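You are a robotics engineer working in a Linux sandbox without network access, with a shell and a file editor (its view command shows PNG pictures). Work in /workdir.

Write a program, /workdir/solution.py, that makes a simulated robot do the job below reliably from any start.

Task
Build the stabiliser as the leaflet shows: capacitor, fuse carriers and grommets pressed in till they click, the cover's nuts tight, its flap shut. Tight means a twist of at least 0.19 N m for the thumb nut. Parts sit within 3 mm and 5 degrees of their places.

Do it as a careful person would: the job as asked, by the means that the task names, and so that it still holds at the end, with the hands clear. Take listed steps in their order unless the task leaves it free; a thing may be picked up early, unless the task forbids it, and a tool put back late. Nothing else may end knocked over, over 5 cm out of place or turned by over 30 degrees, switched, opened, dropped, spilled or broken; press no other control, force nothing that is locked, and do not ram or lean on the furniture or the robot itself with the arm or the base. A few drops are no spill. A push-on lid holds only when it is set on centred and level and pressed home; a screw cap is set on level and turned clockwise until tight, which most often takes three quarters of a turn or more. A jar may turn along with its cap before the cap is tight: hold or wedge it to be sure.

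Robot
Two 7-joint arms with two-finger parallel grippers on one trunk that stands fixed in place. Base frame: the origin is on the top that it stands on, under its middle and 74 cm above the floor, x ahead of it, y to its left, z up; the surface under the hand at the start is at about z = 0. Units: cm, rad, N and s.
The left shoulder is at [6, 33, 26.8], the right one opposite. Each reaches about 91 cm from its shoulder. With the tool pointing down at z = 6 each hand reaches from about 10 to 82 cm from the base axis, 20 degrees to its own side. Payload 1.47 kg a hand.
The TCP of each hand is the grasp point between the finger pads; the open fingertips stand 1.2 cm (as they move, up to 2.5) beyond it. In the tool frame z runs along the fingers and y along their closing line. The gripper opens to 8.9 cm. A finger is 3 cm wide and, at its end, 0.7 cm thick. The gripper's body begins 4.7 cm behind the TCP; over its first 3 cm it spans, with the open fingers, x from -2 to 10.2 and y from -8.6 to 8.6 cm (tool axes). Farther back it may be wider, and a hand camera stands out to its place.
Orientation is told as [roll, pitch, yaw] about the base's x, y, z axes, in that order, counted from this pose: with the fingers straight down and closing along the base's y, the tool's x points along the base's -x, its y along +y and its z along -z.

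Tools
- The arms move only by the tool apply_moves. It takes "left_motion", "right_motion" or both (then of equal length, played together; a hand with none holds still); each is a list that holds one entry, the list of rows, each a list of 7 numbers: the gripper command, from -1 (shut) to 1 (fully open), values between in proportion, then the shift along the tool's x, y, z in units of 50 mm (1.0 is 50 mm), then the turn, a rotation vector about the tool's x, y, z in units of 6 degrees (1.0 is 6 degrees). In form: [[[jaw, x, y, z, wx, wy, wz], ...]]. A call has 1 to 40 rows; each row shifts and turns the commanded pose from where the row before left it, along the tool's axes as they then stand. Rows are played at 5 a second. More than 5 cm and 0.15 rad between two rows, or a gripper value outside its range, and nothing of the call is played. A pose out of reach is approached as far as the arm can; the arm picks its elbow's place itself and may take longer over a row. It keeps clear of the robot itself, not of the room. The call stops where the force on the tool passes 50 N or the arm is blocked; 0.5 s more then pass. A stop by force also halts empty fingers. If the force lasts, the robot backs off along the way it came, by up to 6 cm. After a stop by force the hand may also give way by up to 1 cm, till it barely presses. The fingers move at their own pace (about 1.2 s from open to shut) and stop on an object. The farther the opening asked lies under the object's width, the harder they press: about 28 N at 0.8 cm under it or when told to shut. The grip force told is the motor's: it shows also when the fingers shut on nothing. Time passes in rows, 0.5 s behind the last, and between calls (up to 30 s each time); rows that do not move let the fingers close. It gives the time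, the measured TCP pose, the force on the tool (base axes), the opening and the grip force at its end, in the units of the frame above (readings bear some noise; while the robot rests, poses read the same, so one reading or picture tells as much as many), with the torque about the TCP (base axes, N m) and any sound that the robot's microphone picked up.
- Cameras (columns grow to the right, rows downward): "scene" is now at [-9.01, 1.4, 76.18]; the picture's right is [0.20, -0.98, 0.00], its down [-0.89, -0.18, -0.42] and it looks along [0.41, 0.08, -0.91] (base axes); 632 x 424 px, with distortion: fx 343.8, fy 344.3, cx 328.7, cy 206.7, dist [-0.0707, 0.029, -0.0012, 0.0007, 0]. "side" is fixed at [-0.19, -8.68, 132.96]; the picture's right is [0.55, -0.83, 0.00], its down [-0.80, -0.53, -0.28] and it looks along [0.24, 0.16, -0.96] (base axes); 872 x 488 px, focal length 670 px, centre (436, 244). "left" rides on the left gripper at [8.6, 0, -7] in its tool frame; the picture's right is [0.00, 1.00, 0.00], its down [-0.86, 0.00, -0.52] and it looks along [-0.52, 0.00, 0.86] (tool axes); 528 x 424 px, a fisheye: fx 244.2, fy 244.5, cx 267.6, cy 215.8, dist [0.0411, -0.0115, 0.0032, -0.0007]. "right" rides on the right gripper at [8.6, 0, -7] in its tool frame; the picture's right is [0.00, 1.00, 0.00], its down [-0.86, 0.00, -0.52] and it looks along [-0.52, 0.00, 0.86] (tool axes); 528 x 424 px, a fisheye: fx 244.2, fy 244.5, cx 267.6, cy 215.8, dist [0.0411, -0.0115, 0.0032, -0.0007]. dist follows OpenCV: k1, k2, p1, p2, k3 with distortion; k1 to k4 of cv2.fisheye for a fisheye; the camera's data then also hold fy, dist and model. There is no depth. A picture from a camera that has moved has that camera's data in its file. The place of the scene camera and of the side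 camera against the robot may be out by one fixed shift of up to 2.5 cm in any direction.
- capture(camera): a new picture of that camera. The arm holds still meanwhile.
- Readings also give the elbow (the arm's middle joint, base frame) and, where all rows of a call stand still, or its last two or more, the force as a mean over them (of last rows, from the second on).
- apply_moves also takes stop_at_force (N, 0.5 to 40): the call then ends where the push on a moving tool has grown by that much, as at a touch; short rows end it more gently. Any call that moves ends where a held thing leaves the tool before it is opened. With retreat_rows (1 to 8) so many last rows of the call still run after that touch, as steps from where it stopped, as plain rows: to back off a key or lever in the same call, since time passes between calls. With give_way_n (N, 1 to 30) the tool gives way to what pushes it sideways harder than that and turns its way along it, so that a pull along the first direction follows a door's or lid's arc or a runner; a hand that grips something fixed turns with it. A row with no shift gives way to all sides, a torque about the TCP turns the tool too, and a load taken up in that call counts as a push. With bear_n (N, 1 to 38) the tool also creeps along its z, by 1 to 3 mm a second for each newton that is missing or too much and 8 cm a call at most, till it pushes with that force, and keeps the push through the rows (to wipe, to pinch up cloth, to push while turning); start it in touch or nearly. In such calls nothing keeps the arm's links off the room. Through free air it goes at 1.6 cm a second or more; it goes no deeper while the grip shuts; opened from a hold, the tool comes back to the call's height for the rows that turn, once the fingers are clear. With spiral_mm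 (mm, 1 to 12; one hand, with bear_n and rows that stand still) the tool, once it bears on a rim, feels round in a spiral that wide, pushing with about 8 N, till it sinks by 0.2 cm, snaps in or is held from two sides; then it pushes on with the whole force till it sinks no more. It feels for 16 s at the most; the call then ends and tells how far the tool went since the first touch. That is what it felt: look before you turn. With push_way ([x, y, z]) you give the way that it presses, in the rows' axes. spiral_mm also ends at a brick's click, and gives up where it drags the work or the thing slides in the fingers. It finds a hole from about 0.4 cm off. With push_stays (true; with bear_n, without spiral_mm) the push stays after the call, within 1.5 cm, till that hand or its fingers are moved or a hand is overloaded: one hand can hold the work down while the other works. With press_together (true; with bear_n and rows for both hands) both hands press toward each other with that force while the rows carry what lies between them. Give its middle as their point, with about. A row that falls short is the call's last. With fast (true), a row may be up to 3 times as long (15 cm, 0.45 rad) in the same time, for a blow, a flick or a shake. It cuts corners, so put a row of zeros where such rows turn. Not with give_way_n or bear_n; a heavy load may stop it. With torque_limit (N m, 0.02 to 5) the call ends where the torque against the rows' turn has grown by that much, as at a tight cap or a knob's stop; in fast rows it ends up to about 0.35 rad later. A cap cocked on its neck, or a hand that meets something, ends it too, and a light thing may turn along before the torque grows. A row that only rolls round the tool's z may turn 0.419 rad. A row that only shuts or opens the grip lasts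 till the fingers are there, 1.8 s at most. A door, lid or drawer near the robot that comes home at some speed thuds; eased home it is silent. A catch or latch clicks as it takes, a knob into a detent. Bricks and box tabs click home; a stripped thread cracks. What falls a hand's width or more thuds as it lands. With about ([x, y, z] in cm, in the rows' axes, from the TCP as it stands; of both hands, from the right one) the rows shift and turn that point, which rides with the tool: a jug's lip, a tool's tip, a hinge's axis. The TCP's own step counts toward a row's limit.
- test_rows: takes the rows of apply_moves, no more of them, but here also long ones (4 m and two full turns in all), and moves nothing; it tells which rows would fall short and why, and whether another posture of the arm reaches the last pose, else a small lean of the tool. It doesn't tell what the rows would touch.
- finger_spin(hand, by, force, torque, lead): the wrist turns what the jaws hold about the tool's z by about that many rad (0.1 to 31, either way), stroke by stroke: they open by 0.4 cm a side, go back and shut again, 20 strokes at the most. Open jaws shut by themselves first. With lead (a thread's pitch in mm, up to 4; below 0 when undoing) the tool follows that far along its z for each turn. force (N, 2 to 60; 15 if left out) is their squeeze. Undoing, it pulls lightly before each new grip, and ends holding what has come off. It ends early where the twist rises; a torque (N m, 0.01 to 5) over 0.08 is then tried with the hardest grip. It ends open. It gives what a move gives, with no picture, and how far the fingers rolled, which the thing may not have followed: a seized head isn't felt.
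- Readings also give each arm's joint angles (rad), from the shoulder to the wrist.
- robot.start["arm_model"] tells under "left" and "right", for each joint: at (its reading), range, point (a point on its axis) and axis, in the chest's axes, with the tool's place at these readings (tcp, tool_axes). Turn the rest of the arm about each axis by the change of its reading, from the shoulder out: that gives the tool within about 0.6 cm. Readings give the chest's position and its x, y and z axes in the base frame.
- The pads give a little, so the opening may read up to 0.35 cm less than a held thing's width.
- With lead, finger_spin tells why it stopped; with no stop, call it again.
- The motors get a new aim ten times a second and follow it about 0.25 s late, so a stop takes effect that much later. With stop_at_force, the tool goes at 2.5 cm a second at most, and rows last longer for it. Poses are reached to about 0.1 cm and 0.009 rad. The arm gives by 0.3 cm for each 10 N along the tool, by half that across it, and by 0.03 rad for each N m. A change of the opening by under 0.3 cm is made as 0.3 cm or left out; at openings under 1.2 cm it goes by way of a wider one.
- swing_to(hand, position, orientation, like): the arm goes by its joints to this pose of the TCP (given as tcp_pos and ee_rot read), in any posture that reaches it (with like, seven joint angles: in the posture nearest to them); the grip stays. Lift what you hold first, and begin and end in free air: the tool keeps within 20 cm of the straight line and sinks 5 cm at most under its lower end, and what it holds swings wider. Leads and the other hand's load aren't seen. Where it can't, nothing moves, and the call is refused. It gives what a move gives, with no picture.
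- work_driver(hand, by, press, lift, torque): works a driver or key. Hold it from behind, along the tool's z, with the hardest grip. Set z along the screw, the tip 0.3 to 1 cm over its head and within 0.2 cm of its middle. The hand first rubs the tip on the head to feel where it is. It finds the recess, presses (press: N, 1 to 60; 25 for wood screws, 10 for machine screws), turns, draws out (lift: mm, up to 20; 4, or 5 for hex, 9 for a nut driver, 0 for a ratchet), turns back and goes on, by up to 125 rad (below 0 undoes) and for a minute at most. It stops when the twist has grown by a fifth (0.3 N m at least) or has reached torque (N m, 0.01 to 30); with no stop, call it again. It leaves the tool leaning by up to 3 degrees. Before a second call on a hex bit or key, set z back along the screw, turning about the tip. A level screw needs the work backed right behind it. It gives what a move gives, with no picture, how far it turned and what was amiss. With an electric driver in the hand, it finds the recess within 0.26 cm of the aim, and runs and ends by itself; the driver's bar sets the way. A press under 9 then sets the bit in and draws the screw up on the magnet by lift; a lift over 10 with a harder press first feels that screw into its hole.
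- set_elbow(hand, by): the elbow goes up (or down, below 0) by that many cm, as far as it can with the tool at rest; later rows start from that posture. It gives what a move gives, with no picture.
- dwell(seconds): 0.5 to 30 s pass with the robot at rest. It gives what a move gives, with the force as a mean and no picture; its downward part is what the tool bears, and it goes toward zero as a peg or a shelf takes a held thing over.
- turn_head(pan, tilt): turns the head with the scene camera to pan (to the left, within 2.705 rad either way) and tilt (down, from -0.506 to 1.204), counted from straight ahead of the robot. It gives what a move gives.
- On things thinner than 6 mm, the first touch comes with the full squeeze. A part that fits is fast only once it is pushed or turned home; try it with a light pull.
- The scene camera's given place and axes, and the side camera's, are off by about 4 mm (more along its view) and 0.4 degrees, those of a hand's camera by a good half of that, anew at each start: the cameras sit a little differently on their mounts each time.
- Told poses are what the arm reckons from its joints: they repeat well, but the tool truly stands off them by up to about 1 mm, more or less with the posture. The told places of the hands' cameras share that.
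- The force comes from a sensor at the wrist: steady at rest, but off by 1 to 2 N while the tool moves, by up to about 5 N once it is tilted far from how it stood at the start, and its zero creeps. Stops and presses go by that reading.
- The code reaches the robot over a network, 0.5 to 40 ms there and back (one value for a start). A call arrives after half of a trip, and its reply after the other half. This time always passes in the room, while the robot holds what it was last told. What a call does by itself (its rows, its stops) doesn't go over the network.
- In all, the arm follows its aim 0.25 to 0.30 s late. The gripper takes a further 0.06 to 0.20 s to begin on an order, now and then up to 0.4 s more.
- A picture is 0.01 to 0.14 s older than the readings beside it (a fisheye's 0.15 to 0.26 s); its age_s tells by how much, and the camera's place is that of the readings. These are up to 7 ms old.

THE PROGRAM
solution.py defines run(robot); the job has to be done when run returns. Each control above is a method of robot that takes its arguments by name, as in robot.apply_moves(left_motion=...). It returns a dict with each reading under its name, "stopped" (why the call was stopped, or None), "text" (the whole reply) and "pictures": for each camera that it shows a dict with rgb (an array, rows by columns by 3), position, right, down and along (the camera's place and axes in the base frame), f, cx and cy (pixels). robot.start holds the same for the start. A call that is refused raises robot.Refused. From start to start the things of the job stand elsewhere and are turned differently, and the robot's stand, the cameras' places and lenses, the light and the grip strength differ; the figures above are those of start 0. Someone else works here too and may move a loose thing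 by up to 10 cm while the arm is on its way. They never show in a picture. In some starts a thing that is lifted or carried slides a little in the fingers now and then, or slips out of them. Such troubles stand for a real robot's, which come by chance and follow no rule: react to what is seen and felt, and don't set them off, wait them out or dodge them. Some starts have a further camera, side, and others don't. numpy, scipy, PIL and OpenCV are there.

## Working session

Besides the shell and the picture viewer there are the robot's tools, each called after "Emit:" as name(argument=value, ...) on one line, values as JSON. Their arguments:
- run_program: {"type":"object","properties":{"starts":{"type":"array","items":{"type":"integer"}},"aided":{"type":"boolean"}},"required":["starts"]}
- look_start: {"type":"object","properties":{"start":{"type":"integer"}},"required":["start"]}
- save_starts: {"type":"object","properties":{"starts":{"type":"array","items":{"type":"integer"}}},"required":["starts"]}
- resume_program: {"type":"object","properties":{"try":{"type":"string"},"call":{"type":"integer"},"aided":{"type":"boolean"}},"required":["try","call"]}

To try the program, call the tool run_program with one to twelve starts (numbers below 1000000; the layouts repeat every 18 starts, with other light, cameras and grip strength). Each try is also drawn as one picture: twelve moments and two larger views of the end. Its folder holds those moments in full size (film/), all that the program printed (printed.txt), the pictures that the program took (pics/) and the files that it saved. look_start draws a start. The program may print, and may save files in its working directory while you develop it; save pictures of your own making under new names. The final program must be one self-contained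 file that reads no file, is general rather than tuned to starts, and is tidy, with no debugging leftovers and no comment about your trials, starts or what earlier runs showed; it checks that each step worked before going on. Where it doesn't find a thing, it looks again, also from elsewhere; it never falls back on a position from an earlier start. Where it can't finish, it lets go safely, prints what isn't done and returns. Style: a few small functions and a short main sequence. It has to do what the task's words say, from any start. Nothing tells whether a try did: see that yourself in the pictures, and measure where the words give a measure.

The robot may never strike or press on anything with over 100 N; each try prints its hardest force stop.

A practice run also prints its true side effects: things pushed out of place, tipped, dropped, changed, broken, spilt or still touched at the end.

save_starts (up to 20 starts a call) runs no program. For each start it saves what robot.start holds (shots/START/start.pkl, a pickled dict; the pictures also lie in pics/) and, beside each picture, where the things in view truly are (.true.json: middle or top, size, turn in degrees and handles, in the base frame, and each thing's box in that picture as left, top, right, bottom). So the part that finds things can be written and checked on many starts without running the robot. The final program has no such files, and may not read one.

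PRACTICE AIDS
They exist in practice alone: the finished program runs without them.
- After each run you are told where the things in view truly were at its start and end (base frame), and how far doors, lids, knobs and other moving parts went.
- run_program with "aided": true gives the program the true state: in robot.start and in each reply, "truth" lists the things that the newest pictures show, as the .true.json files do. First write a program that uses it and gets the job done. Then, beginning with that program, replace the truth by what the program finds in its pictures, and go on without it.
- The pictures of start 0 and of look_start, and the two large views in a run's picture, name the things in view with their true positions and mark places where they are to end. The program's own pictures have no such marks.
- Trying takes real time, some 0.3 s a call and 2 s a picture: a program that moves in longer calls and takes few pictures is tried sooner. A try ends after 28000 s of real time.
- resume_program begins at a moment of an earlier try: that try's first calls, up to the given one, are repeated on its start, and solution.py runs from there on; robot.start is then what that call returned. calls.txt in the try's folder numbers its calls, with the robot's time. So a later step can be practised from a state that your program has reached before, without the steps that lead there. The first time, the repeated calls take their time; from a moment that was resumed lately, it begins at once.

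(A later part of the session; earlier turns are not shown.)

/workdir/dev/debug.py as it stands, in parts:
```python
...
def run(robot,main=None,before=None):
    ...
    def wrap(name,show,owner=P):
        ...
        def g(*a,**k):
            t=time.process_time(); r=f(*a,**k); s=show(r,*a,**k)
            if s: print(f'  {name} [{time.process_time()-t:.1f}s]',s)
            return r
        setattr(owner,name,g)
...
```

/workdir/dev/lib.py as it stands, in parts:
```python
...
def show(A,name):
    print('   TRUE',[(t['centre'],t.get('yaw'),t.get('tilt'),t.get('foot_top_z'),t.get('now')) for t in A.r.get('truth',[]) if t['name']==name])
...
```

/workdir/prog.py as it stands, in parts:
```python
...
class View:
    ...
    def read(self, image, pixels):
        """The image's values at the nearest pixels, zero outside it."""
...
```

Emit:
run_program(starts=[37,38,40,41,42,43,48,49,51], aided=true)

```text
start 37: the program ran to its end; ended at 470 s after 249 calls; force stops 0; side effects: stab cover is still touched; picture: runs/026_start37/film.png
truly, at the start (base frame, cm): stabiliser case middle [25.0, 11.9, 4.1], turned 56.0 degrees; painted cover middle [47.2, -28.6, 2.1], turned 139.0 degrees; capacitor middle [31.6, 33.3, 2.3], turned -72.0 degrees; fuse carrier middle [43.1, 8.2, 1.0], turned 51.0 degrees; fuse carrier middle [36.7, 4.9, 1.0], turned -4.0 degrees; cable grommet middle [6.2, 19.9, 1.2], turned 73.0 degrees; cable grommet middle [42.3, 40.4, 1.2], turned 170.0 degrees; thumb nut middle [43.0, -3.8, 0.7], turned -87.0 degrees; thumb nut middle [51.7, -2.3, 0.7], turned -95.0 degrees; punch holder middle [45.1, 55.0, 2.8], turned -90.0 degrees; leaflet middle [64.7, 13.9, 13.3], turned -89.0 degrees; stripper plate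 middle [35.6, 50.0, 0.5], turned -90.0 degrees; die plate middle [26.6, 50.0, 0.7], turned -90.0 degrees; leaflet middle [62.5, 70.0, 13.3], turned -90.0 degrees; fuse flap middle [53.6, -29.0, 4.4], turned to 114.1 degrees (shut 0.0, open 110.0); die spring middle [35.6, 86.8, 2.3], turned -90.0 degrees
truly, at the end (base frame, cm): stabiliser case middle [25.1, 11.8, 4.1], turned 56.0 degrees; painted cover middle [25.2, 11.9, 9.6], turned -34.0 degrees; capacitor middle [27.7, 18.2, 3.1], turned -13.0 degrees; fuse carrier middle [24.0, 10.1, 4.2], turned 56.0 degrees; fuse carrier middle [21.7, 6.7, 4.1], turned 56.0 degrees; cable grommet middle [29.9, 10.3, 4.5], turned 56.0 degrees; cable grommet middle [32.5, 14.1, 4.5], turned 56.0 degrees; thumb nut middle [43.0, -3.8, 0.7], turned -87.0 degrees; thumb nut middle [51.7, -2.3, 0.7], turned -95.0 degrees; fuse flap middle [18.8, 11.4, 11.9], turned to 114.7 degrees (shut 0.0, open 110.0); leaflet middle [64.7, 13.9, 13.3], turned -89.0 degrees; die plate middle [26.6, 50.0, 0.7], turned -90.0 degrees; stripper plate middle [35.6, 50.0, 0.5], turned -90.0 degrees
truly, parts that move: fuse flap turns from 0 (shut) to 110 (open) degrees: 114.1 at the start, 114.1 to 114.7 on the way, 114.7 at the end

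start 38: the program ran to its end; ended at 126 s after 77 calls; force stops 0; side effects: stab capacitor is still touched; picture: runs/026_start38/film.png
truly, at the start (base frame, cm): stabiliser case middle [23.5, -5.2, 4.1], turned 144.0 degrees; painted cover middle [45.6, -45.4, 2.1], turned -158.0 degrees; capacitor middle [28.6, 10.7, 2.3], turned -139.0 degrees; fuse carrier middle [41.0, 21.1, 2.4], turned -78.0 degrees; fuse carrier middle [22.2, 23.8, 1.0], turned 136.0 degrees; cable grommet middle [39.6, 32.4, 1.2], turned 33.0 degrees; cable grommet middle [41.4, -6.3, 1.2], turned 157.0 degrees; thumb nut middle [40.4, -16.0, 0.7], turned 9.0 degrees; thumb nut middle [50.1, -19.3, 0.7], turned 38.0 degrees; leaflet middle [61.2, 13.5, 13.3], turned -94.0 degrees; stripper plate middle [35.6, 40.0, 0.5], turned -90.0 degrees; die plate middle [26.6, 40.0, 0.7], turned -90.0 degrees; punch holder middle [45.1, 45.0, 2.8], turned -90.0 degrees; fuse flap middle [48.7, -39.8, 4.4], turned to 114.1 degrees (shut 0.0, open 110.0)
truly, at the end (base frame, cm): stabiliser case middle [23.5, -5.2, 4.1], turned 144.0 degrees; painted cover middle [45.6, -45.4, 2.1], turned -158.0 degrees; capacitor middle [17.2, -2.3, 3.2], turned 158.0 degrees; fuse carrier middle [41.0, 21.1, 2.4], turned -78.0 degrees; fuse carrier middle [22.2, 23.8, 1.0], turned 136.0 degrees; cable grommet middle [39.6, 32.4, 1.2], turned 33.0 degrees; cable grommet middle [41.4, -6.3, 1.2], turned 157.0 degrees; thumb nut middle [40.4, -16.0, 0.7], turned 9.0 degrees; thumb nut middle [50.1, -19.3, 0.7], turned 38.0 degrees; die plate middle [26.6, 40.0, 0.7], turned -90.0 degrees
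truly, parts that move: fuse flap turns from 0 (shut) to 110 (open) degrees: 114.1 at the start, 114.1 to 114.1 on the way, 114.1 at the end

start 40: the program ran to its end; ended at 222 s after 124 calls; force stops 0; side effects: stab fuse is still touched; picture: runs/026_start40/film.png
truly, at the start (base frame, cm): stabiliser case middle [32.3, 5.6, 4.1], turned 4.0 degrees; painted cover middle [45.4, -29.9, 2.1], turned 52.0 degrees; capacitor middle [27.9, 33.4, 2.3], turned -177.0 degrees; fuse carrier middle [42.4, -4.1, 1.0], turned -77.0 degrees; fuse carrier middle [34.3, 31.8, 1.0], turned 0.0 degrees; cable grommet middle [44.7, 34.9, 1.2], turned -104.0 degrees; cable grommet middle [20.8, 27.7, 1.2], turned 51.0 degrees; thumb nut middle [37.4, -13.9, 0.7], turned 108.0 degrees; thumb nut middle [43.8, -15.3, 0.7], turned 62.0 degrees; punch holder middle [45.1, 55.0, 2.8], turned -90.0 degrees; stripper plate middle [35.6, 50.0, 0.5], turned -90.0 degrees; die plate middle [26.6, 50.0, 0.7], turned -90.0 degrees; leaflet middle [62.4, 70.0, 13.3], turned -90.0 degrees; leaflet middle [64.4, 19.0, 13.3], turned -91.0 degrees
truly, at the end (base frame, cm): stabiliser case middle [32.3, 5.6, 4.1], turned 3.0 degrees; painted cover middle [45.4, -29.9, 2.1], turned 52.0 degrees; capacitor middle [39.0, 7.4, 3.1], turned 171.0 degrees; fuse carrier middle [42.4, -4.1, 1.0], turned -77.0 degrees; fuse carrier middle [30.2, 5.5, 4.6], turned 3.0 degrees; cable grommet middle [44.7, 34.9, 1.2], turned -104.0 degrees; cable grommet middle [20.8, 27.7, 1.2], turned 51.0 degrees; thumb nut middle [37.4, -13.9, 0.7], turned 108.0 degrees; thumb nut middle [43.8, -15.3, 0.7], turned 62.0 degrees; leaflet middle [64.4, 19.0, 13.3], turned -91.0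 degrees
truly, parts that move: fuse flap turns from 0 (shut) to 110 (open) degrees: 114.1 at the start, 114.1 to 114.1 on the way, 114.1 at the end

start 41: the program ran to its end; ended at 200 s after 128 calls; force stops 0; side effects: stab capacitor is still touched; picture: runs/026_start41/film.png
truly, at the start (base frame, cm): stabiliser case middle [6.5, 14.9, 4.1], turned -164.0 degrees; painted cover middle [38.4, -33.3, 2.8], turned -171.0 degrees; capacitor middle [36.4, -13.3, 2.3], turned -68.0 degrees; fuse carrier middle [35.9, -0.8, 1.0], turned -105.0 degrees; fuse carrier middle [24.3, 18.8, 1.0], turned 4.0 degrees; cable grommet middle [33.4, -3.9, 1.2], turned -4.0 degrees; cable grommet middle [44.5, -1.9, 1.2], turned -75.0 degrees; thumb nut middle [43.0, -31.3, 0.7], turned 147.0 degrees; thumb nut middle [21.5, -45.7, 0.7], turned 156.0 degrees; fuse flap middle [41.8, -28.7, 5.9], turned to 105.7 degrees (shut 0.0, open 110.0); leaflet middle [59.7, 6.5, 13.3], turned -94.0 degrees; stripper plate middle [30.6, 35.0, 0.5], turned -90.0 degrees; punch holder middle [40.1, 40.0, 2.8], turned -90.0 degrees; die plate middle [21.6, 35.0, 0.7], turned -90.0 degrees
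truly, at the end (base frame, cm): stabiliser case middle [18.3, 7.0, 4.1], turned 150.0 degrees; painted cover middle [38.4, -33.3, 2.8], turned -171.0 degrees; capacitor middle [11.6, 9.2, 3.2], turned -168.0 degrees; fuse carrier middle [35.9, -0.8, 1.0], turned -105.0 degrees; fuse carrier middle [24.3, 18.8, 1.0], turned 4.0 degrees; cable grommet middle [33.4, -3.9, 1.2], turned -4.0 degrees; cable grommet middle [44.5, -1.9, 1.2], turned -75.0 degrees; thumb nut middle [43.0, -31.3, 0.7], turned 147.0 degrees; thumb nut middle [21.5, -45.7, 0.7], turned 156.0 degrees; die plate middle [21.6, 35.0, 0.7], turned -90.0 degrees; stripper plate middle [30.6, 35.0, 0.5], turned -90.0 degrees; punch holder middle [40.1, 40.0, 2.8], turned -90.0 degrees
truly, parts that move: fuse flap turns from 0 (shut) to 110 (open) degrees: 105.7 at the start, 105.7 to 105.7 on the way, 105.7 at the end

start 42: the program ran to its end; ended at 225 s after 127 calls; force stops 0; side effects: stab case is still touched; stab capacitor is still touched; picture: runs/026_start42/film.png
truly, at the start (base frame, cm): stabiliser case middle [16.6, -16.2, 4.1], turned 10.0 degrees; painted cover middle [18.0, -49.0, 2.4], turned -114.0 degrees; capacitor middle [37.4, -17.7, 2.3], turned -82.0 degrees; fuse carrier middle [15.3, -2.4, 1.0], turned -120.0 degrees; fuse carrier middle [28.3, 8.7, 1.0], turned 122.0 degrees; cable grommet middle [25.6, 5.7, 1.2], turned 6.0 degrees; cable grommet middle [48.7, -5.8, 1.2], turned 10.0 degrees; thumb nut middle [26.4, -60.3, 0.7], turned 99.0 degrees; thumb nut middle [57.4, -46.1, 0.7], turned -76.0 degrees; leaflet middle [63.4, -15.2, 13.3], turned -96.0 degrees; fuse flap middle [16.3, -42.8, 4.6], turned to 112.8 degrees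 (shut 0.0, open 110.0); punch holder middle [45.1, 25.0, 2.8], turned -90.0 degrees; stripper plate middle [35.6, 20.0, 0.5], turned -90.0 degrees; die plate middle [26.6, 20.0, 0.7], turned -90.0 degrees; leaflet middle [62.5, 40.0, 13.3], turned -90.0 degrees
truly, at the end (base frame, cm): stabiliser case middle [24.4, -15.0, 4.1], turned -59.0 degrees; painted cover middle [18.0, -49.0, 2.4], turned -114.0 degrees; capacitor middle [28.9, -20.1, 4.5], turned 6.0 degrees; fuse carrier middle [15.3, -2.4, 1.0], turned -120.0 degrees; fuse carrier middle [28.3, 8.7, 1.0], turned 122.0 degrees; cable grommet middle [25.6, 5.7, 1.2], turned 6.0 degrees; cable grommet middle [48.7, -5.8, 1.2], turned 10.0 degrees; thumb nut middle [26.4, -60.3, 0.7], turned 99.0 degrees; thumb nut middle [57.4, -46.1, 0.7], turned -76.0 degrees; fuse flap middle [16.3, -42.8, 4.6], turned to 112.8 degrees (shut 0.0, open 110.0); leaflet middle [63.4, -15.2, 13.3], turned -96.0 degrees; die plate middle [26.6, 20.0, 0.7], turned -90.0 degrees; stripper plate middle [35.6, 20.0, 0.5], turned -90.0 degrees
truly, parts that move: fuse flap turns from 0 (shut) to 110 (open) degrees: 112.8 at the start, 112.8 to 112.8 on the way, 112.8 at the end

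start 43: the program ran to its end; ended at 122 s after 79 calls; force stops 0; side effects: stab capacitor is still touched; picture: runs/026_start43/film.png
truly, at the start (base frame, cm): stabiliser case middle [31.2, 0.4, 4.1], turned -102.0 degrees; painted cover middle [47.3, -33.6, 2.1], turned 92.0 degrees; capacitor middle [16.4, 11.5, 2.3], turned -85.0 degrees; fuse carrier middle [24.7, 29.6, 1.0], turned -75.0 degrees; fuse carrier middle [28.0, 14.5, 1.0], turned -129.0 degrees; cable grommet middle [34.8, 27.1, 1.2], turned -28.0 degrees; cable grommet middle [17.0, 21.5, 1.2], turned -102.0 degrees; thumb nut middle [44.3, -9.8, 0.7], turned 75.0 degrees; thumb nut middle [47.2, -15.3, 0.7], turned 37.0 degrees; leaflet middle [63.2, 7.4, 13.3], turned -86.0 degrees; stripper plate middle [35.6, 45.0, 0.5], turned -90.0 degrees; punch holder middle [45.1, 50.0, 2.8], turned -90.0 degrees; die plate middle [26.6, 45.0, 0.7], turned -90.0 degrees; fuse flap middle [51.5, -38.4, 4.4], turned to 114.1 degrees (shut 0.0, open 110.0)
truly, at the end (base frame, cm): stabiliser case middle [31.2, 0.4, 4.1], turned -102.0 degrees; painted cover middle [47.3, -33.6, 2.1], turned 92.0 degrees; capacitor middle [31.1, -6.4, 4.5], turned 137.0 degrees; fuse carrier middle [24.7, 29.6, 1.0], turned -75.0 degrees; fuse carrier middle [28.0, 14.5, 1.0], turned -129.0 degrees; cable grommet middle [34.8, 27.1, 1.2], turned -28.0 degrees; cable grommet middle [17.0, 21.5, 1.2], turned -102.0 degrees; thumb nut middle [44.3, -9.8, 0.7], turned 75.0 degrees; thumb nut middle [47.2, -15.3, 0.7], turned 37.0 degrees; leaflet middle [63.2, 7.4, 13.3], turned -86.0 degrees; fuse flap middle [51.5, -38.4, 4.4], turned to 114.1 degrees (shut 0.0, open 110.0)
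truly, parts that move: fuse flap turns from 0 (shut) to 110 (open) degrees: 114.1 at the start, 114.1 to 114.1 on the way, 114.1 at the end

start 48: the program ran to its end; ended at 126 s after 80 calls; force stops 0; side effects: stab case is still touched; stab capacitor is still touched; picture: runs/026_start48/film.png
truly, at the start (base frame, cm): stabiliser case middle [32.5, 6.6, 4.1], turned -97.0 degrees; painted cover middle [31.1, -32.6, 3.3], turned 102.0 degrees; capacitor middle [42.2, 1.5, 2.3], turned -19.0 degrees; fuse carrier middle [40.5, 24.5, 1.0], turned -108.0 degrees; fuse carrier middle [51.3, 22.3, 1.0], turned -16.0 degrees; cable grommet middle [32.6, -8.4, 1.2], turned -80.0 degrees; cable grommet middle [18.9, 14.4, 1.2], turned 131.0 degrees; thumb nut middle [47.8, 5.0, 0.7], turned 32.0 degrees; thumb nut middle [41.2, -13.1, 0.7], turned 99.0 degrees; punch holder middle [45.1, 45.0, 2.8], turned -90.0 degrees; stripper plate middle [35.6, 40.0, 0.5], turned -90.0 degrees; die plate middle [26.6, 40.0, 0.7], turned -90.0 degrees; fuse flap middle [36.0, -36.1, 6.1], turned to 109.9 degrees (shut 0.0, open 110.0); leaflet middle [66.8, 6.2, 13.3], turned -86.0 degrees
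truly, at the end (base frame, cm): stabiliser case middle [32.5, 6.6, 4.1], turned -97.0 degrees; painted cover middle [31.1, -32.6, 3.3], turned 102.0 degrees; capacitor middle [33.0, -0.3, 3.2], turned -10.0 degrees; fuse carrier middle [40.5, 24.5, 1.0], turned -108.0 degrees; fuse carrier middle [51.3, 22.3, 1.0], turned -16.0 degrees; cable grommet middle [32.6, -8.4, 1.2], turned -80.0 degrees; cable grommet middle [18.9, 14.4, 1.2], turned 131.0 degrees; thumb nut middle [47.8, 5.0, 0.7], turned 32.0 degrees; thumb nut middle [41.2, -13.1, 0.7], turned 99.0 degrees; leaflet middle [66.8, 6.2, 13.3], turned -86.0 degrees; fuse flap middle [36.0, -36.1, 6.1], turned to 109.9 degrees (shut 0.0, open 110.0); stripper plate middle [35.6, 40.0, 0.5], turned -90.0 degrees; die plate middle [26.6, 40.0, 0.7], turned -90.0 degrees
truly, parts that move: fuse flap turns from 0 (shut) to 110 (open) degrees: 109.9 at the start, 109.9 to 109.9 on the way, 109.9 at the end

start 49: the program ran to its end; ended at 207 s after 125 calls; force stops 0; side effects: stab capacitor is still touched; picture: runs/026_start49/film.png
truly, at the start (base frame, cm): stabiliser case middle [19.2, 6.7, 4.1], turned 103.0 degrees; painted cover middle [26.4, -24.0, 3.2], turned 1.0 degrees; capacitor middle [28.4, 29.9, 2.3], turned 170.0 degrees; fuse carrier middle [34.9, -11.2, 1.0], turned -160.0 degrees; fuse carrier middle [38.3, -3.2, 1.0], turned 19.0 degrees; cable grommet middle [23.8, 29.2, 1.2], turned 14.0 degrees; cable grommet middle [30.3, 37.8, 1.2], turned 75.0 degrees; thumb nut middle [36.9, 7.8, 0.7], turned -29.0 degrees; thumb nut middle [43.2, -42.5, 0.7], turned 124.0 degrees; leaflet middle [58.7, 4.4, 13.3], turned -93.0 degrees; fuse flap middle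 [21.6, -27.9, 5.8], turned to 110.7 degrees (shut 0.0, open 110.0); punch holder middle [40.1, 50.0, 2.8], turned -90.0 degrees; stripper plate middle [30.6, 45.0, 0.5], turned -90.0 degrees; die plate middle [21.6, 45.0, 0.7], turned -90.0 degrees
truly, at the end (base frame, cm): stabiliser case middle [23.1, 6.9, 4.1], turned 126.0 degrees; painted cover middle [26.4, -24.0, 3.2], turned 1.0 degrees; capacitor middle [18.0, 11.7, 3.2], turned 80.0 degrees; fuse carrier middle [34.9, -11.2, 1.0], turned -160.0 degrees; fuse carrier middle [38.3, -3.2, 1.0], turned 19.0 degrees; cable grommet middle [23.8, 29.2, 1.2], turned 14.0 degrees; cable grommet middle [30.3, 37.8, 1.2], turned 75.0 degrees; thumb nut middle [36.9, 7.8, 0.7], turned -29.0 degrees; thumb nut middle [43.2, -42.5, 0.7], turned 124.0 degrees; die plate middle [21.6, 45.0, 0.7], turned -90.0 degrees; stripper plate middle [30.6, 45.0, 0.5], turned -90.0 degrees; fuse flap middle [21.6, -27.9, 5.8], turned to 110.7 degrees (shut 0.0, open 110.0); leaflet middle [58.7, 4.4, 13.3], turned -93.0 degrees; punch holder middle [40.1, 50.0, 2.8], turned -90.0 degrees
truly, parts that move: fuse flap turns from 0 (shut) to 110 (open) degrees: 110.7 at the start, 110.7 to 110.7 on the way, 110.7 at the end

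start 51: the program ran to its end; ended at 561 s after 312 calls; force stops 0; side effects: stab cover is still touched; picture: runs/026_start51/film.png
truly, at the start (base frame, cm): stabiliser case middle [24.1, 0.1, 4.1], turned -89.0 degrees; painted cover middle [37.3, -28.5, 2.5], turned -108.0 degrees; capacitor middle [35.4, 9.2, 2.3], turned 113.0 degrees; fuse carrier middle [38.5, 30.8, 1.0], turned -109.0 degrees; fuse carrier middle [36.4, 18.9, 1.0], turned -136.0 degrees; cable grommet middle [17.9, 16.3, 1.2], turned 76.0 degrees; cable grommet middle [10.5, -3.0, 1.2], turned 143.0 degrees; thumb nut middle [43.3, 1.7, 0.7], turned 75.0 degrees; thumb nut middle [46.6, -15.8, 0.7], turned 74.0 degrees; fuse flap middle [35.1, -22.4, 4.9], turned to 115.0 degrees (shut 0.0, open 110.0); leaflet middle [61.4, -8.0, 13.3], turned -90.0 degrees; stripper plate middle [35.6, 40.0, 0.5], turned -90.0 degrees; die plate middle [26.6, 40.0, 0.7], turned -90.0 degrees; punch holder middle [45.1, 45.0, 2.8], turned -90.0 degrees
truly, at the end (base frame, cm): stabiliser case middle [24.2, 0.1, 4.1], turned -88.0 degrees; painted cover middle [24.2, 0.0, 8.2], turned -178.0 degrees; capacitor middle [25.8, -6.6, 3.1], turned 125.0 degrees; fuse carrier middle [24.1, 6.2, 4.1], turned -88.0 degrees; fuse carrier middle [24.2, 2.2, 4.1], turned -88.0 degrees; cable grommet middle [19.4, -1.4, 4.5], turned 92.0 degrees; cable grommet middle [19.5, -6.0, 4.5], turned -88.0 degrees; thumb nut middle [43.3, 1.7, 0.7], turned 75.0 degrees; thumb nut middle [46.6, -15.8, 0.7], turned 74.0 degrees; fuse flap middle [29.3, 4.2, 10.3], turned to 115.0 degrees (shut 0.0, open 110.0); leaflet middle [61.4, -8.0, 13.3], turned -90.0 degrees; die plate middle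 [26.6, 40.0, 0.7], turned -90.0 degrees; stripper plate middle [35.6, 40.0, 0.5], turned -90.0 degrees
truly, parts that move: fuse flap turns from 0 (shut) to 110 (open) degrees: 115 at the start, 115 to 115 on the way, 115 at the end
```

```bash
cd /workdir; tail -14 runs/026_start38/log.txt; for s in 37 40 42 51; do tail -5 runs/026_start$s/log.txt | cut -c1-200; done; tools/lg 026 300
```

```text
  File "/workdir/prog.py", line 1302, in offer
    if feel(arm, goal):
       ~~~~^^^^^^^^^^^
  File "/workdir/dev/debug.py", line 81, in feel
    state.update(goal=goal,n=''); r=fe(arm,goal); print(f"  OFFER {state['n']}{'+' if r else '-'}"); return r
                                    ~~^^^^^^^^^^
  File "/workdir/prog.py", line 1289, in feel
    bear(arm, 9, np.zeros((9, 3)), **search)
    ~~~~^^^^^^^^^^^^^^^^^^^^^^^^^^^^^^^^^^^^
  File "/workdir/dev/debug.py", line 83, in bear
    a=where(arm); br(arm,force,track,**k); b=where(arm); how='s' if k else 'x' if abs(track[9]@arm.room.unit.pose[:3,0])>.1 else 'y'
                                                                                      ~~~~~^^^
IndexError: index 9 is out of bounds for axis 0 with size 9
== END call 77 cpu 11
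  File "/workdir/dev/debug.py", line 83, in bear
    a=where(arm); br(arm,force,track,**k); b=where(arm); how='s' if k else 'x' if abs(track[9]@arm.room.unit.pose[:3,0])>.1 else 'y'
                                                                                      ~~~~~^^^
IndexError: index 9 is out of bounds for axis 0 with size 9
== END call 249 cpu 42
  File "/workdir/dev/debug.py", line 83, in bear
    a=where(arm); br(arm,force,track,**k); b=where(arm); how='s' if k else 'x' if abs(track[9]@arm.room.unit.pose[:3,0])>.1 else 'y'
                                                                                      ~~~~~^^^
IndexError: index 9 is out of bounds for axis 0 with size 9
== END call 124 cpu 21
  File "/workdir/dev/debug.py", line 83, in bear
    a=where(arm); br(arm,force,track,**k); b=where(arm); how='s' if k else 'x' if abs(track[9]@arm.room.unit.pose[:3,0])>.1 else 'y'
                                                                                      ~~~~~^^^
IndexError: index 9 is out of bounds for axis 0 with size 9
== END call 127 cpu 23
  File "/workdir/dev/debug.py", line 83, in bear
    a=where(arm); br(arm,force,track,**k); b=where(arm); how='s' if k else 'x' if abs(track[9]@arm.room.unit.pose[:3,0])>.1 else 'y'
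                                                                                      ~~~~~^^^
IndexError: index 9 is out of bounds for axis 0 with size 9
== END call 312 cpu 51
#### 026_start37
press_in capacitor call 4;o 0.18 +
press_in fuse carrier call 85;o 0.56 +
press_in fuse carrier call 115;o 0.59 +
press_in grommet call 156;o 1.49 +
press_in grommet call 200;o 3.20 y0.29 +
put_on cover call 227;    state.update(goal=goal,n=''); r=fe(arm,goal); print(f"o {state['n']}{'+' if r else '-'}"); return r;IndexError: index 9 is out of bounds for axis 0 with size 9;== END call 249;

#### 026_start38
press_in capacitor call 4;    state.update(goal=goal,n=''); r=fe(arm,goal); print(f"o {state['n']}{'+' if r else '-'}"); return r;IndexError: index 9 is out of bounds for axis 0 with size 9;== END call 77;

#### 026_start40
press_in capacitor call 4;o 0.20 +
press_in fuse carrier call 85;    state.update(goal=goal,n=''); r=fe(arm,goal); print(f"o {state['n']}{'+' if r else '-'}"); return r;IndexError: index 9 is out of bounds for axis 0 with size 9;== END call 124;

#### 026_start41
press_in capacitor call 4;!nw x2;MOVE;    state.update(goal=goal,n=''); r=fe(arm,goal); print(f"o {state['n']}{'+' if r else '-'}"); return r;IndexError: index 9 is out of bounds for axis 0 with size 9;== END call 128;

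#### 026_start42
press_in capacitor call 4;MOVE;    state.update(goal=goal,n=''); r=fe(arm,goal); print(f"o {state['n']}{'+' if r else '-'}"); return r;IndexError: index 9 is out of bounds for axis 0 with size 9;== END call 127;

#### 026_start43
press_in capacitor call 4;    state.update(goal=goal,n=''); r=fe(arm,goal); print(f"o {state['n']}{'+' if r else '-'}"); return r;IndexError: index 9 is out of bounds for axis 0 with size 9;== END call 79;

#### 026_start48
press_in capacitor call 4;    state.update(goal=goal,n=''); r=fe(arm,goal); print(f"o {state['n']}{'+' if r else '-'}"); return r;IndexError: index 9 is out of bounds for axis 0 with size 9;== END call 80;

#### 026_start49
press_in capacitor call 4;MOVE;    state.update(goal=goal,n=''); r=fe(arm,goal); print(f"o {state['n']}{'+' if r else '-'}"); return r;IndexError: index 9 is out of bounds for axis 0 with size 9;== END call 125;

#### 026_start51
press_in capacitor call 4;!the fingers missed the capacitor<pick;incase none;o 0.38 +
press_in fuse carrier call 133;o 0.62 +;push
press_in fuse carrier call 185;o 0.58 +
press_in grommet call 235;o 1.43 +
press_in grommet call 260;o 2.89 x0.39 +
put_on cover call 288;    state.update(goal=goal,n=''); r=fe(arm,goal); print(f"o {state['n']}{'+' if r else '-'}"); return r;IndexError: index 9 is out of bounds for axis 0 with size 9;== END call 312;
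```

```bash
cd /workdir; python - <<'E'
s=open('dev/debug.py').read()
s=s.replace("how='s' if k else 'x' if abs(track[9]@arm.room.unit.pose[:3,0])>.1 else 'y'","how='s' if k else 'b' if len(track)<10 else 'x' if abs(track[9]@arm.room.unit.pose[:3,0])>.1 else 'y'")
s=s.replace("t=time.process_time(); r=f(*a,**k); s=show(r,*a,**k)","t=time.process_time(); r=f(*a,**k)\n            try: s=show(r,*a,**k)\n            except Exception as e: s='DEBUGFAIL '+repr(e)")
open('dev/debug.py','w').write(s)
E
for s in 38 42 43 48 51 40; do echo == $s; grep -B12 -m1 "Traceback" runs/026_start$s/log.txt | cut -c1-220 | grep -E "refine|PROBE|apply" | tail -7; done; tools/lg 024 2000 | grep -E "capacitor|cover" | cut -c1-150
```

```text
== 38
  refine [0.0s] case c=[23.37 -5.27  4.1 ] yaw=144.1 up=[-0.  0.  1.] share=0.92 moved=[ 0.03 -0.    0.  ] [-0.  -0.  -0.1] truth [23.5, -5.2, 4.1] yaw 144.0 tilt 0
#74 apply r t=116.8 p=[17.11, -2.47, 15.01] F=[-0.3, 0.1, -0.9] w=2.76    
#75 apply r t=121.6 p=[17.03, -2.43, 7.98] F=[-0.2, -0.1, -0.5] w=2.76  {'stop_at_force': 6}  
  PROBE feel 6N end [0.03 0.02 2.04] tilt [ 0.2 -0.3 -0.3] F [-0.2 -0.1 -0.5]  
#76 apply r t=123.9 p=[17.14, -2.47, 7.35] F=[1.1, -0.7, -1.0] w=2.76  {'stop_at_force': 5} STOP stopped in row 9 (right hand): the force on the tool changed by as muc 
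  PROBE feel 5N end [-0.08 -0.02  1.41] tilt [ 0.2 -0.3 -0.3] F [ 1.1 -0.7 -1. ] stop 
#77 apply r t=126.0 p=[17.13, -2.34, 6.17] F=[0.1, -2.3, 7.3] w=2.76  {'bear_n': 9, 'push_way': [0.006999942833473391, 0.003999891334003364, 0.999967500306707]}  
== 42
  refine [0.0s] case c=[ 24.29 -14.93   4.1 ] yaw=-59.4 up=[0. 0. 1.] share=0.82 moved=[0.01 0.09 0.  ] [ 0.  -0.  -0.2] truth [24.4, -15.0, 4.1] yaw -59.0 tilt 0
#124 apply l t=215.5 p=[28.92, -20.13, 14.97] F=[0.0, 0.0, -0.2] w=2.77    
#125 apply l t=220.3 p=[28.91, -20.15, 8.18] F=[0.0, 0.0, -0.1] w=2.77  {'stop_at_force': 6}  
  PROBE feel 6N end [ 0.03 -0.06  2.16] tilt [-0.   0.  -0.1] F [ 0.   0.  -0.1]  
#126 apply l t=223.0 p=[28.88, -20.15, 7.59] F=[-0.2, 0.1, 0.6] w=2.77  {'stop_at_force': 5} STOP stopped in row 11 (left hand): the force on the tool changed by as muc 
  PROBE feel 5N end [ 0.01 -0.09  1.57] tilt [-0.   0.  -0.1] F [-0.2  0.1  0.6] stop 
#127 apply l t=225.2 p=[28.88, -20.16, 7.58] F=[-1.7, 3.4, 7.9] w=2.77  {'bear_n': 9, 'push_way': [-0.0019999986666669337, -1.0842021724855044e-19, 0.9999980000006666]}  
== 43
  refine [0.0s] case c=[31.24  0.5   4.1 ] yaw=-102.6 up=[-0. -0.  1.] share=0.92 moved=[ 0.06 -0.01  0.  ] [ 0.  0. -0.] truth [31.2, 0.4, 4.1] yaw -102.0 tilt 0
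#76 apply r t=113.3 p=[31.12, -6.48, 15.07] F=[-0.2, -0.3, -0.2] w=2.76    
#77 apply r t=118.0 p=[31.1, -6.45, 8.08] F=[0.1, 0.0, -0.3] w=2.76  {'stop_at_force': 6}  
  PROBE feel 6N end [-0.05 -0.03  2.08] tilt [-0.3 -0.1  0.2] F [ 0.1  0.  -0.3]  
#78 apply r t=120.3 p=[31.07, -6.49, 7.46] F=[-0.1, -0.3, 0.4] w=2.76  {'stop_at_force': 5} STOP stopped in row 9 (right hand): the force on the tool changed by as muc 
  PROBE feel 5N end [-0.   -0.05  1.46] tilt [-0.3 -0.2  0.2] F [-0.1 -0.3  0.4] stop 
#79 apply r t=122.5 p=[31.08, -6.5, 7.45] F=[-3.5, -4.0, 10.6] w=2.76  {'bear_n': 9, 'push_way': [0.004999979166692708, -0.004999916667083333, 0.9999750002083327]}  
== 48
  refine [0.0s] case c=[32.46  6.61  4.1 ] yaw=-96.7 up=[-0. -0.  1.] share=0.93 moved=[ 0.01 -0.02  0.  ] [-0.   0.   0.1] truth [32.5, 6.6, 4.1] yaw -97.0 tilt 0
#77 apply r t=116.3 p=[32.92, -0.36, 15.1] F=[0.3, 0.2, -0.4] w=2.76    
#78 apply r t=121.1 p=[32.97, -0.35, 8.29] F=[0.3, 0.0, -0.7] w=2.76  {'stop_at_force': 6}  
  PROBE feel 6N end [-0.02 -0.01  2.18] tilt [-0.2  0.1  0.1] F [ 0.3  0.  -0.7]  
#79 apply r t=123.9 p=[32.98, -0.33, 7.43] F=[0.1, -0.2, -0.8] w=2.76  {'stop_at_force': 5} STOP stopped in row 12 (right hand): the force on the tool changed by as mu 
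  PROBE feel 5N end [-0.04 -0.    1.32] tilt [-0.2  0.1  0.1] F [ 0.1 -0.2 -0.8] stop 
#80 apply r t=126.0 p=[32.99, -0.29, 6.23] F=[-2.5, -3.1, 7.1] w=2.76  {'bear_n': 9, 'push_way': [-0.008999878500492072, -0.00399982733486736, 0.9999515006080383]}  
== 51
  refine [0.0s] case c=[23.97  0.16  4.1 ] yaw=-88.4 up=[-0. -0.  1.] share=0.76 moved=[-0.01  0.01 -0.  ] [ 0. -0.  0.] truth [24.2, 0.1, 4.1] yaw -88.0 tilt 0
#309 apply l t=551.9 p=[24.87, -0.64, 19.87] F=[-0.1, 0.3, -2.6] w=1.07    
#310 apply l t=556.6 p=[24.81, -0.65, 12.98] F=[-0.2, 0.2, -2.7] w=1.07  {'stop_at_force': 6}  
  PROBE feel 6N end [ 0.03 -0.03  2.11] tilt [-0.1 -0.1 -0.1] F [-0.2  0.2 -2.7]  heard: snap
#311 apply l t=558.8 p=[24.78, -0.69, 12.49] F=[-0.5, 0.4, -2.8] w=1.07  {'stop_at_force': 4} STOP stopped in row 8 (left hand): the force on the tool changed by as much 
  PROBE feel 4N end [ 0.07 -0.06  1.62] tilt [ 0.  -0.  -0.1] F [-0.5  0.4 -2.8] stop heard: snap
#312 apply l t=561.0 p=[24.86, -0.69, 11.04] F=[1.1, 1.7, 1.1] w=1.07  {'bear_n': 9, 'push_way': [-0.34195826345027663, 8.673617379884035e-19, 0.9397151409113673]}  
== 40
  refine [0.0s] case c=[32.39  5.57  4.1 ] yaw=3.1 up=[-0.  0.  1.] share=0.82 moved=[ 0.06 -0.04  0.  ] [-0.  0.  0.] truth [32.3, 5.6, 4.1] yaw 3.0 tilt 0
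#121 apply r t=211.5 p=[28.66, 5.35, 15.26] F=[0.0, 0.3, -0.7] w=4.6    
#122 apply r t=216.4 p=[28.52, 5.43, 7.96] F=[0.0, -0.4, -0.3] w=4.6  {'stop_at_force': 6}  
  PROBE feel 6N end [-0.08  0.07  1.71] tilt [-0.1  0.1 -0.4] F [ 0.  -0.4 -0.3]  
#123 apply r t=219.4 p=[28.58, 5.4, 7.19] F=[0.1, -0.1, 0.0] w=4.6  {'stop_at_force': 8} STOP stopped in row 12 (right hand): the force on the tool changed by as mu 
  PROBE feel 8N end [-0.02  0.03  0.94] tilt [ 0.2 -0.2 -0.1] F [ 0.1 -0.1  0. ] stop 
#124 apply r t=221.6 p=[28.58, 5.38, 6.83] F=[-1.4, -4.9, 10.1] w=4.6  {'bear_n': 9, 'push_way': [0.5794062426392174, 0.003260146900068801, 0.8150323781500307]}  
press_in capacitor call 4;MOVE;o 0.39 +
put_on cover call 309;o 1.42 s0.53 -;o 1.39 s0.63 -;o 1.69 s0.04 +
press_in capacitor call 4;!the fingers missed the capacitor<pick;incase none;o 1.20 s-0.19 +
put_on cover call 550;!the part slipped out of the fingers<take;incase none;o 0.02 +
press_in capacitor call 4;MOVE;o 1.33 s0.11 +
put_on cover call 278;o 1.32 s-0.12 +
press_in capacitor call 4;o 1.61 s1.30 -;o 1.60 s0.10 +
put_on cover call 812;o -0.04 +
press_in capacitor call 4;MOVE;o 0.30 +
put_on cover call 501;o 0.56 s-0.11 +
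press_in capacitor call 4;MOVE;o 0.13 +
put_on cover call 354;o 1.61 s0.04 +
press_in capacitor call 4;o 0.27 +
put_on cover call 463;!nw;!NoWay no arm can get there<first_of;incase [12.43 -8.74 17.51];!NoWay no arm can get there<first_of;snatch NONE;!NoWay no a
press_in capacitor call 4;MOVE;o 0.29 +
put_on cover call 609;o 1.76 s0.02 +
press_in capacitor call 4;o 1.42 s-0.02 +
put_on cover call 289;o -0.03 +
```

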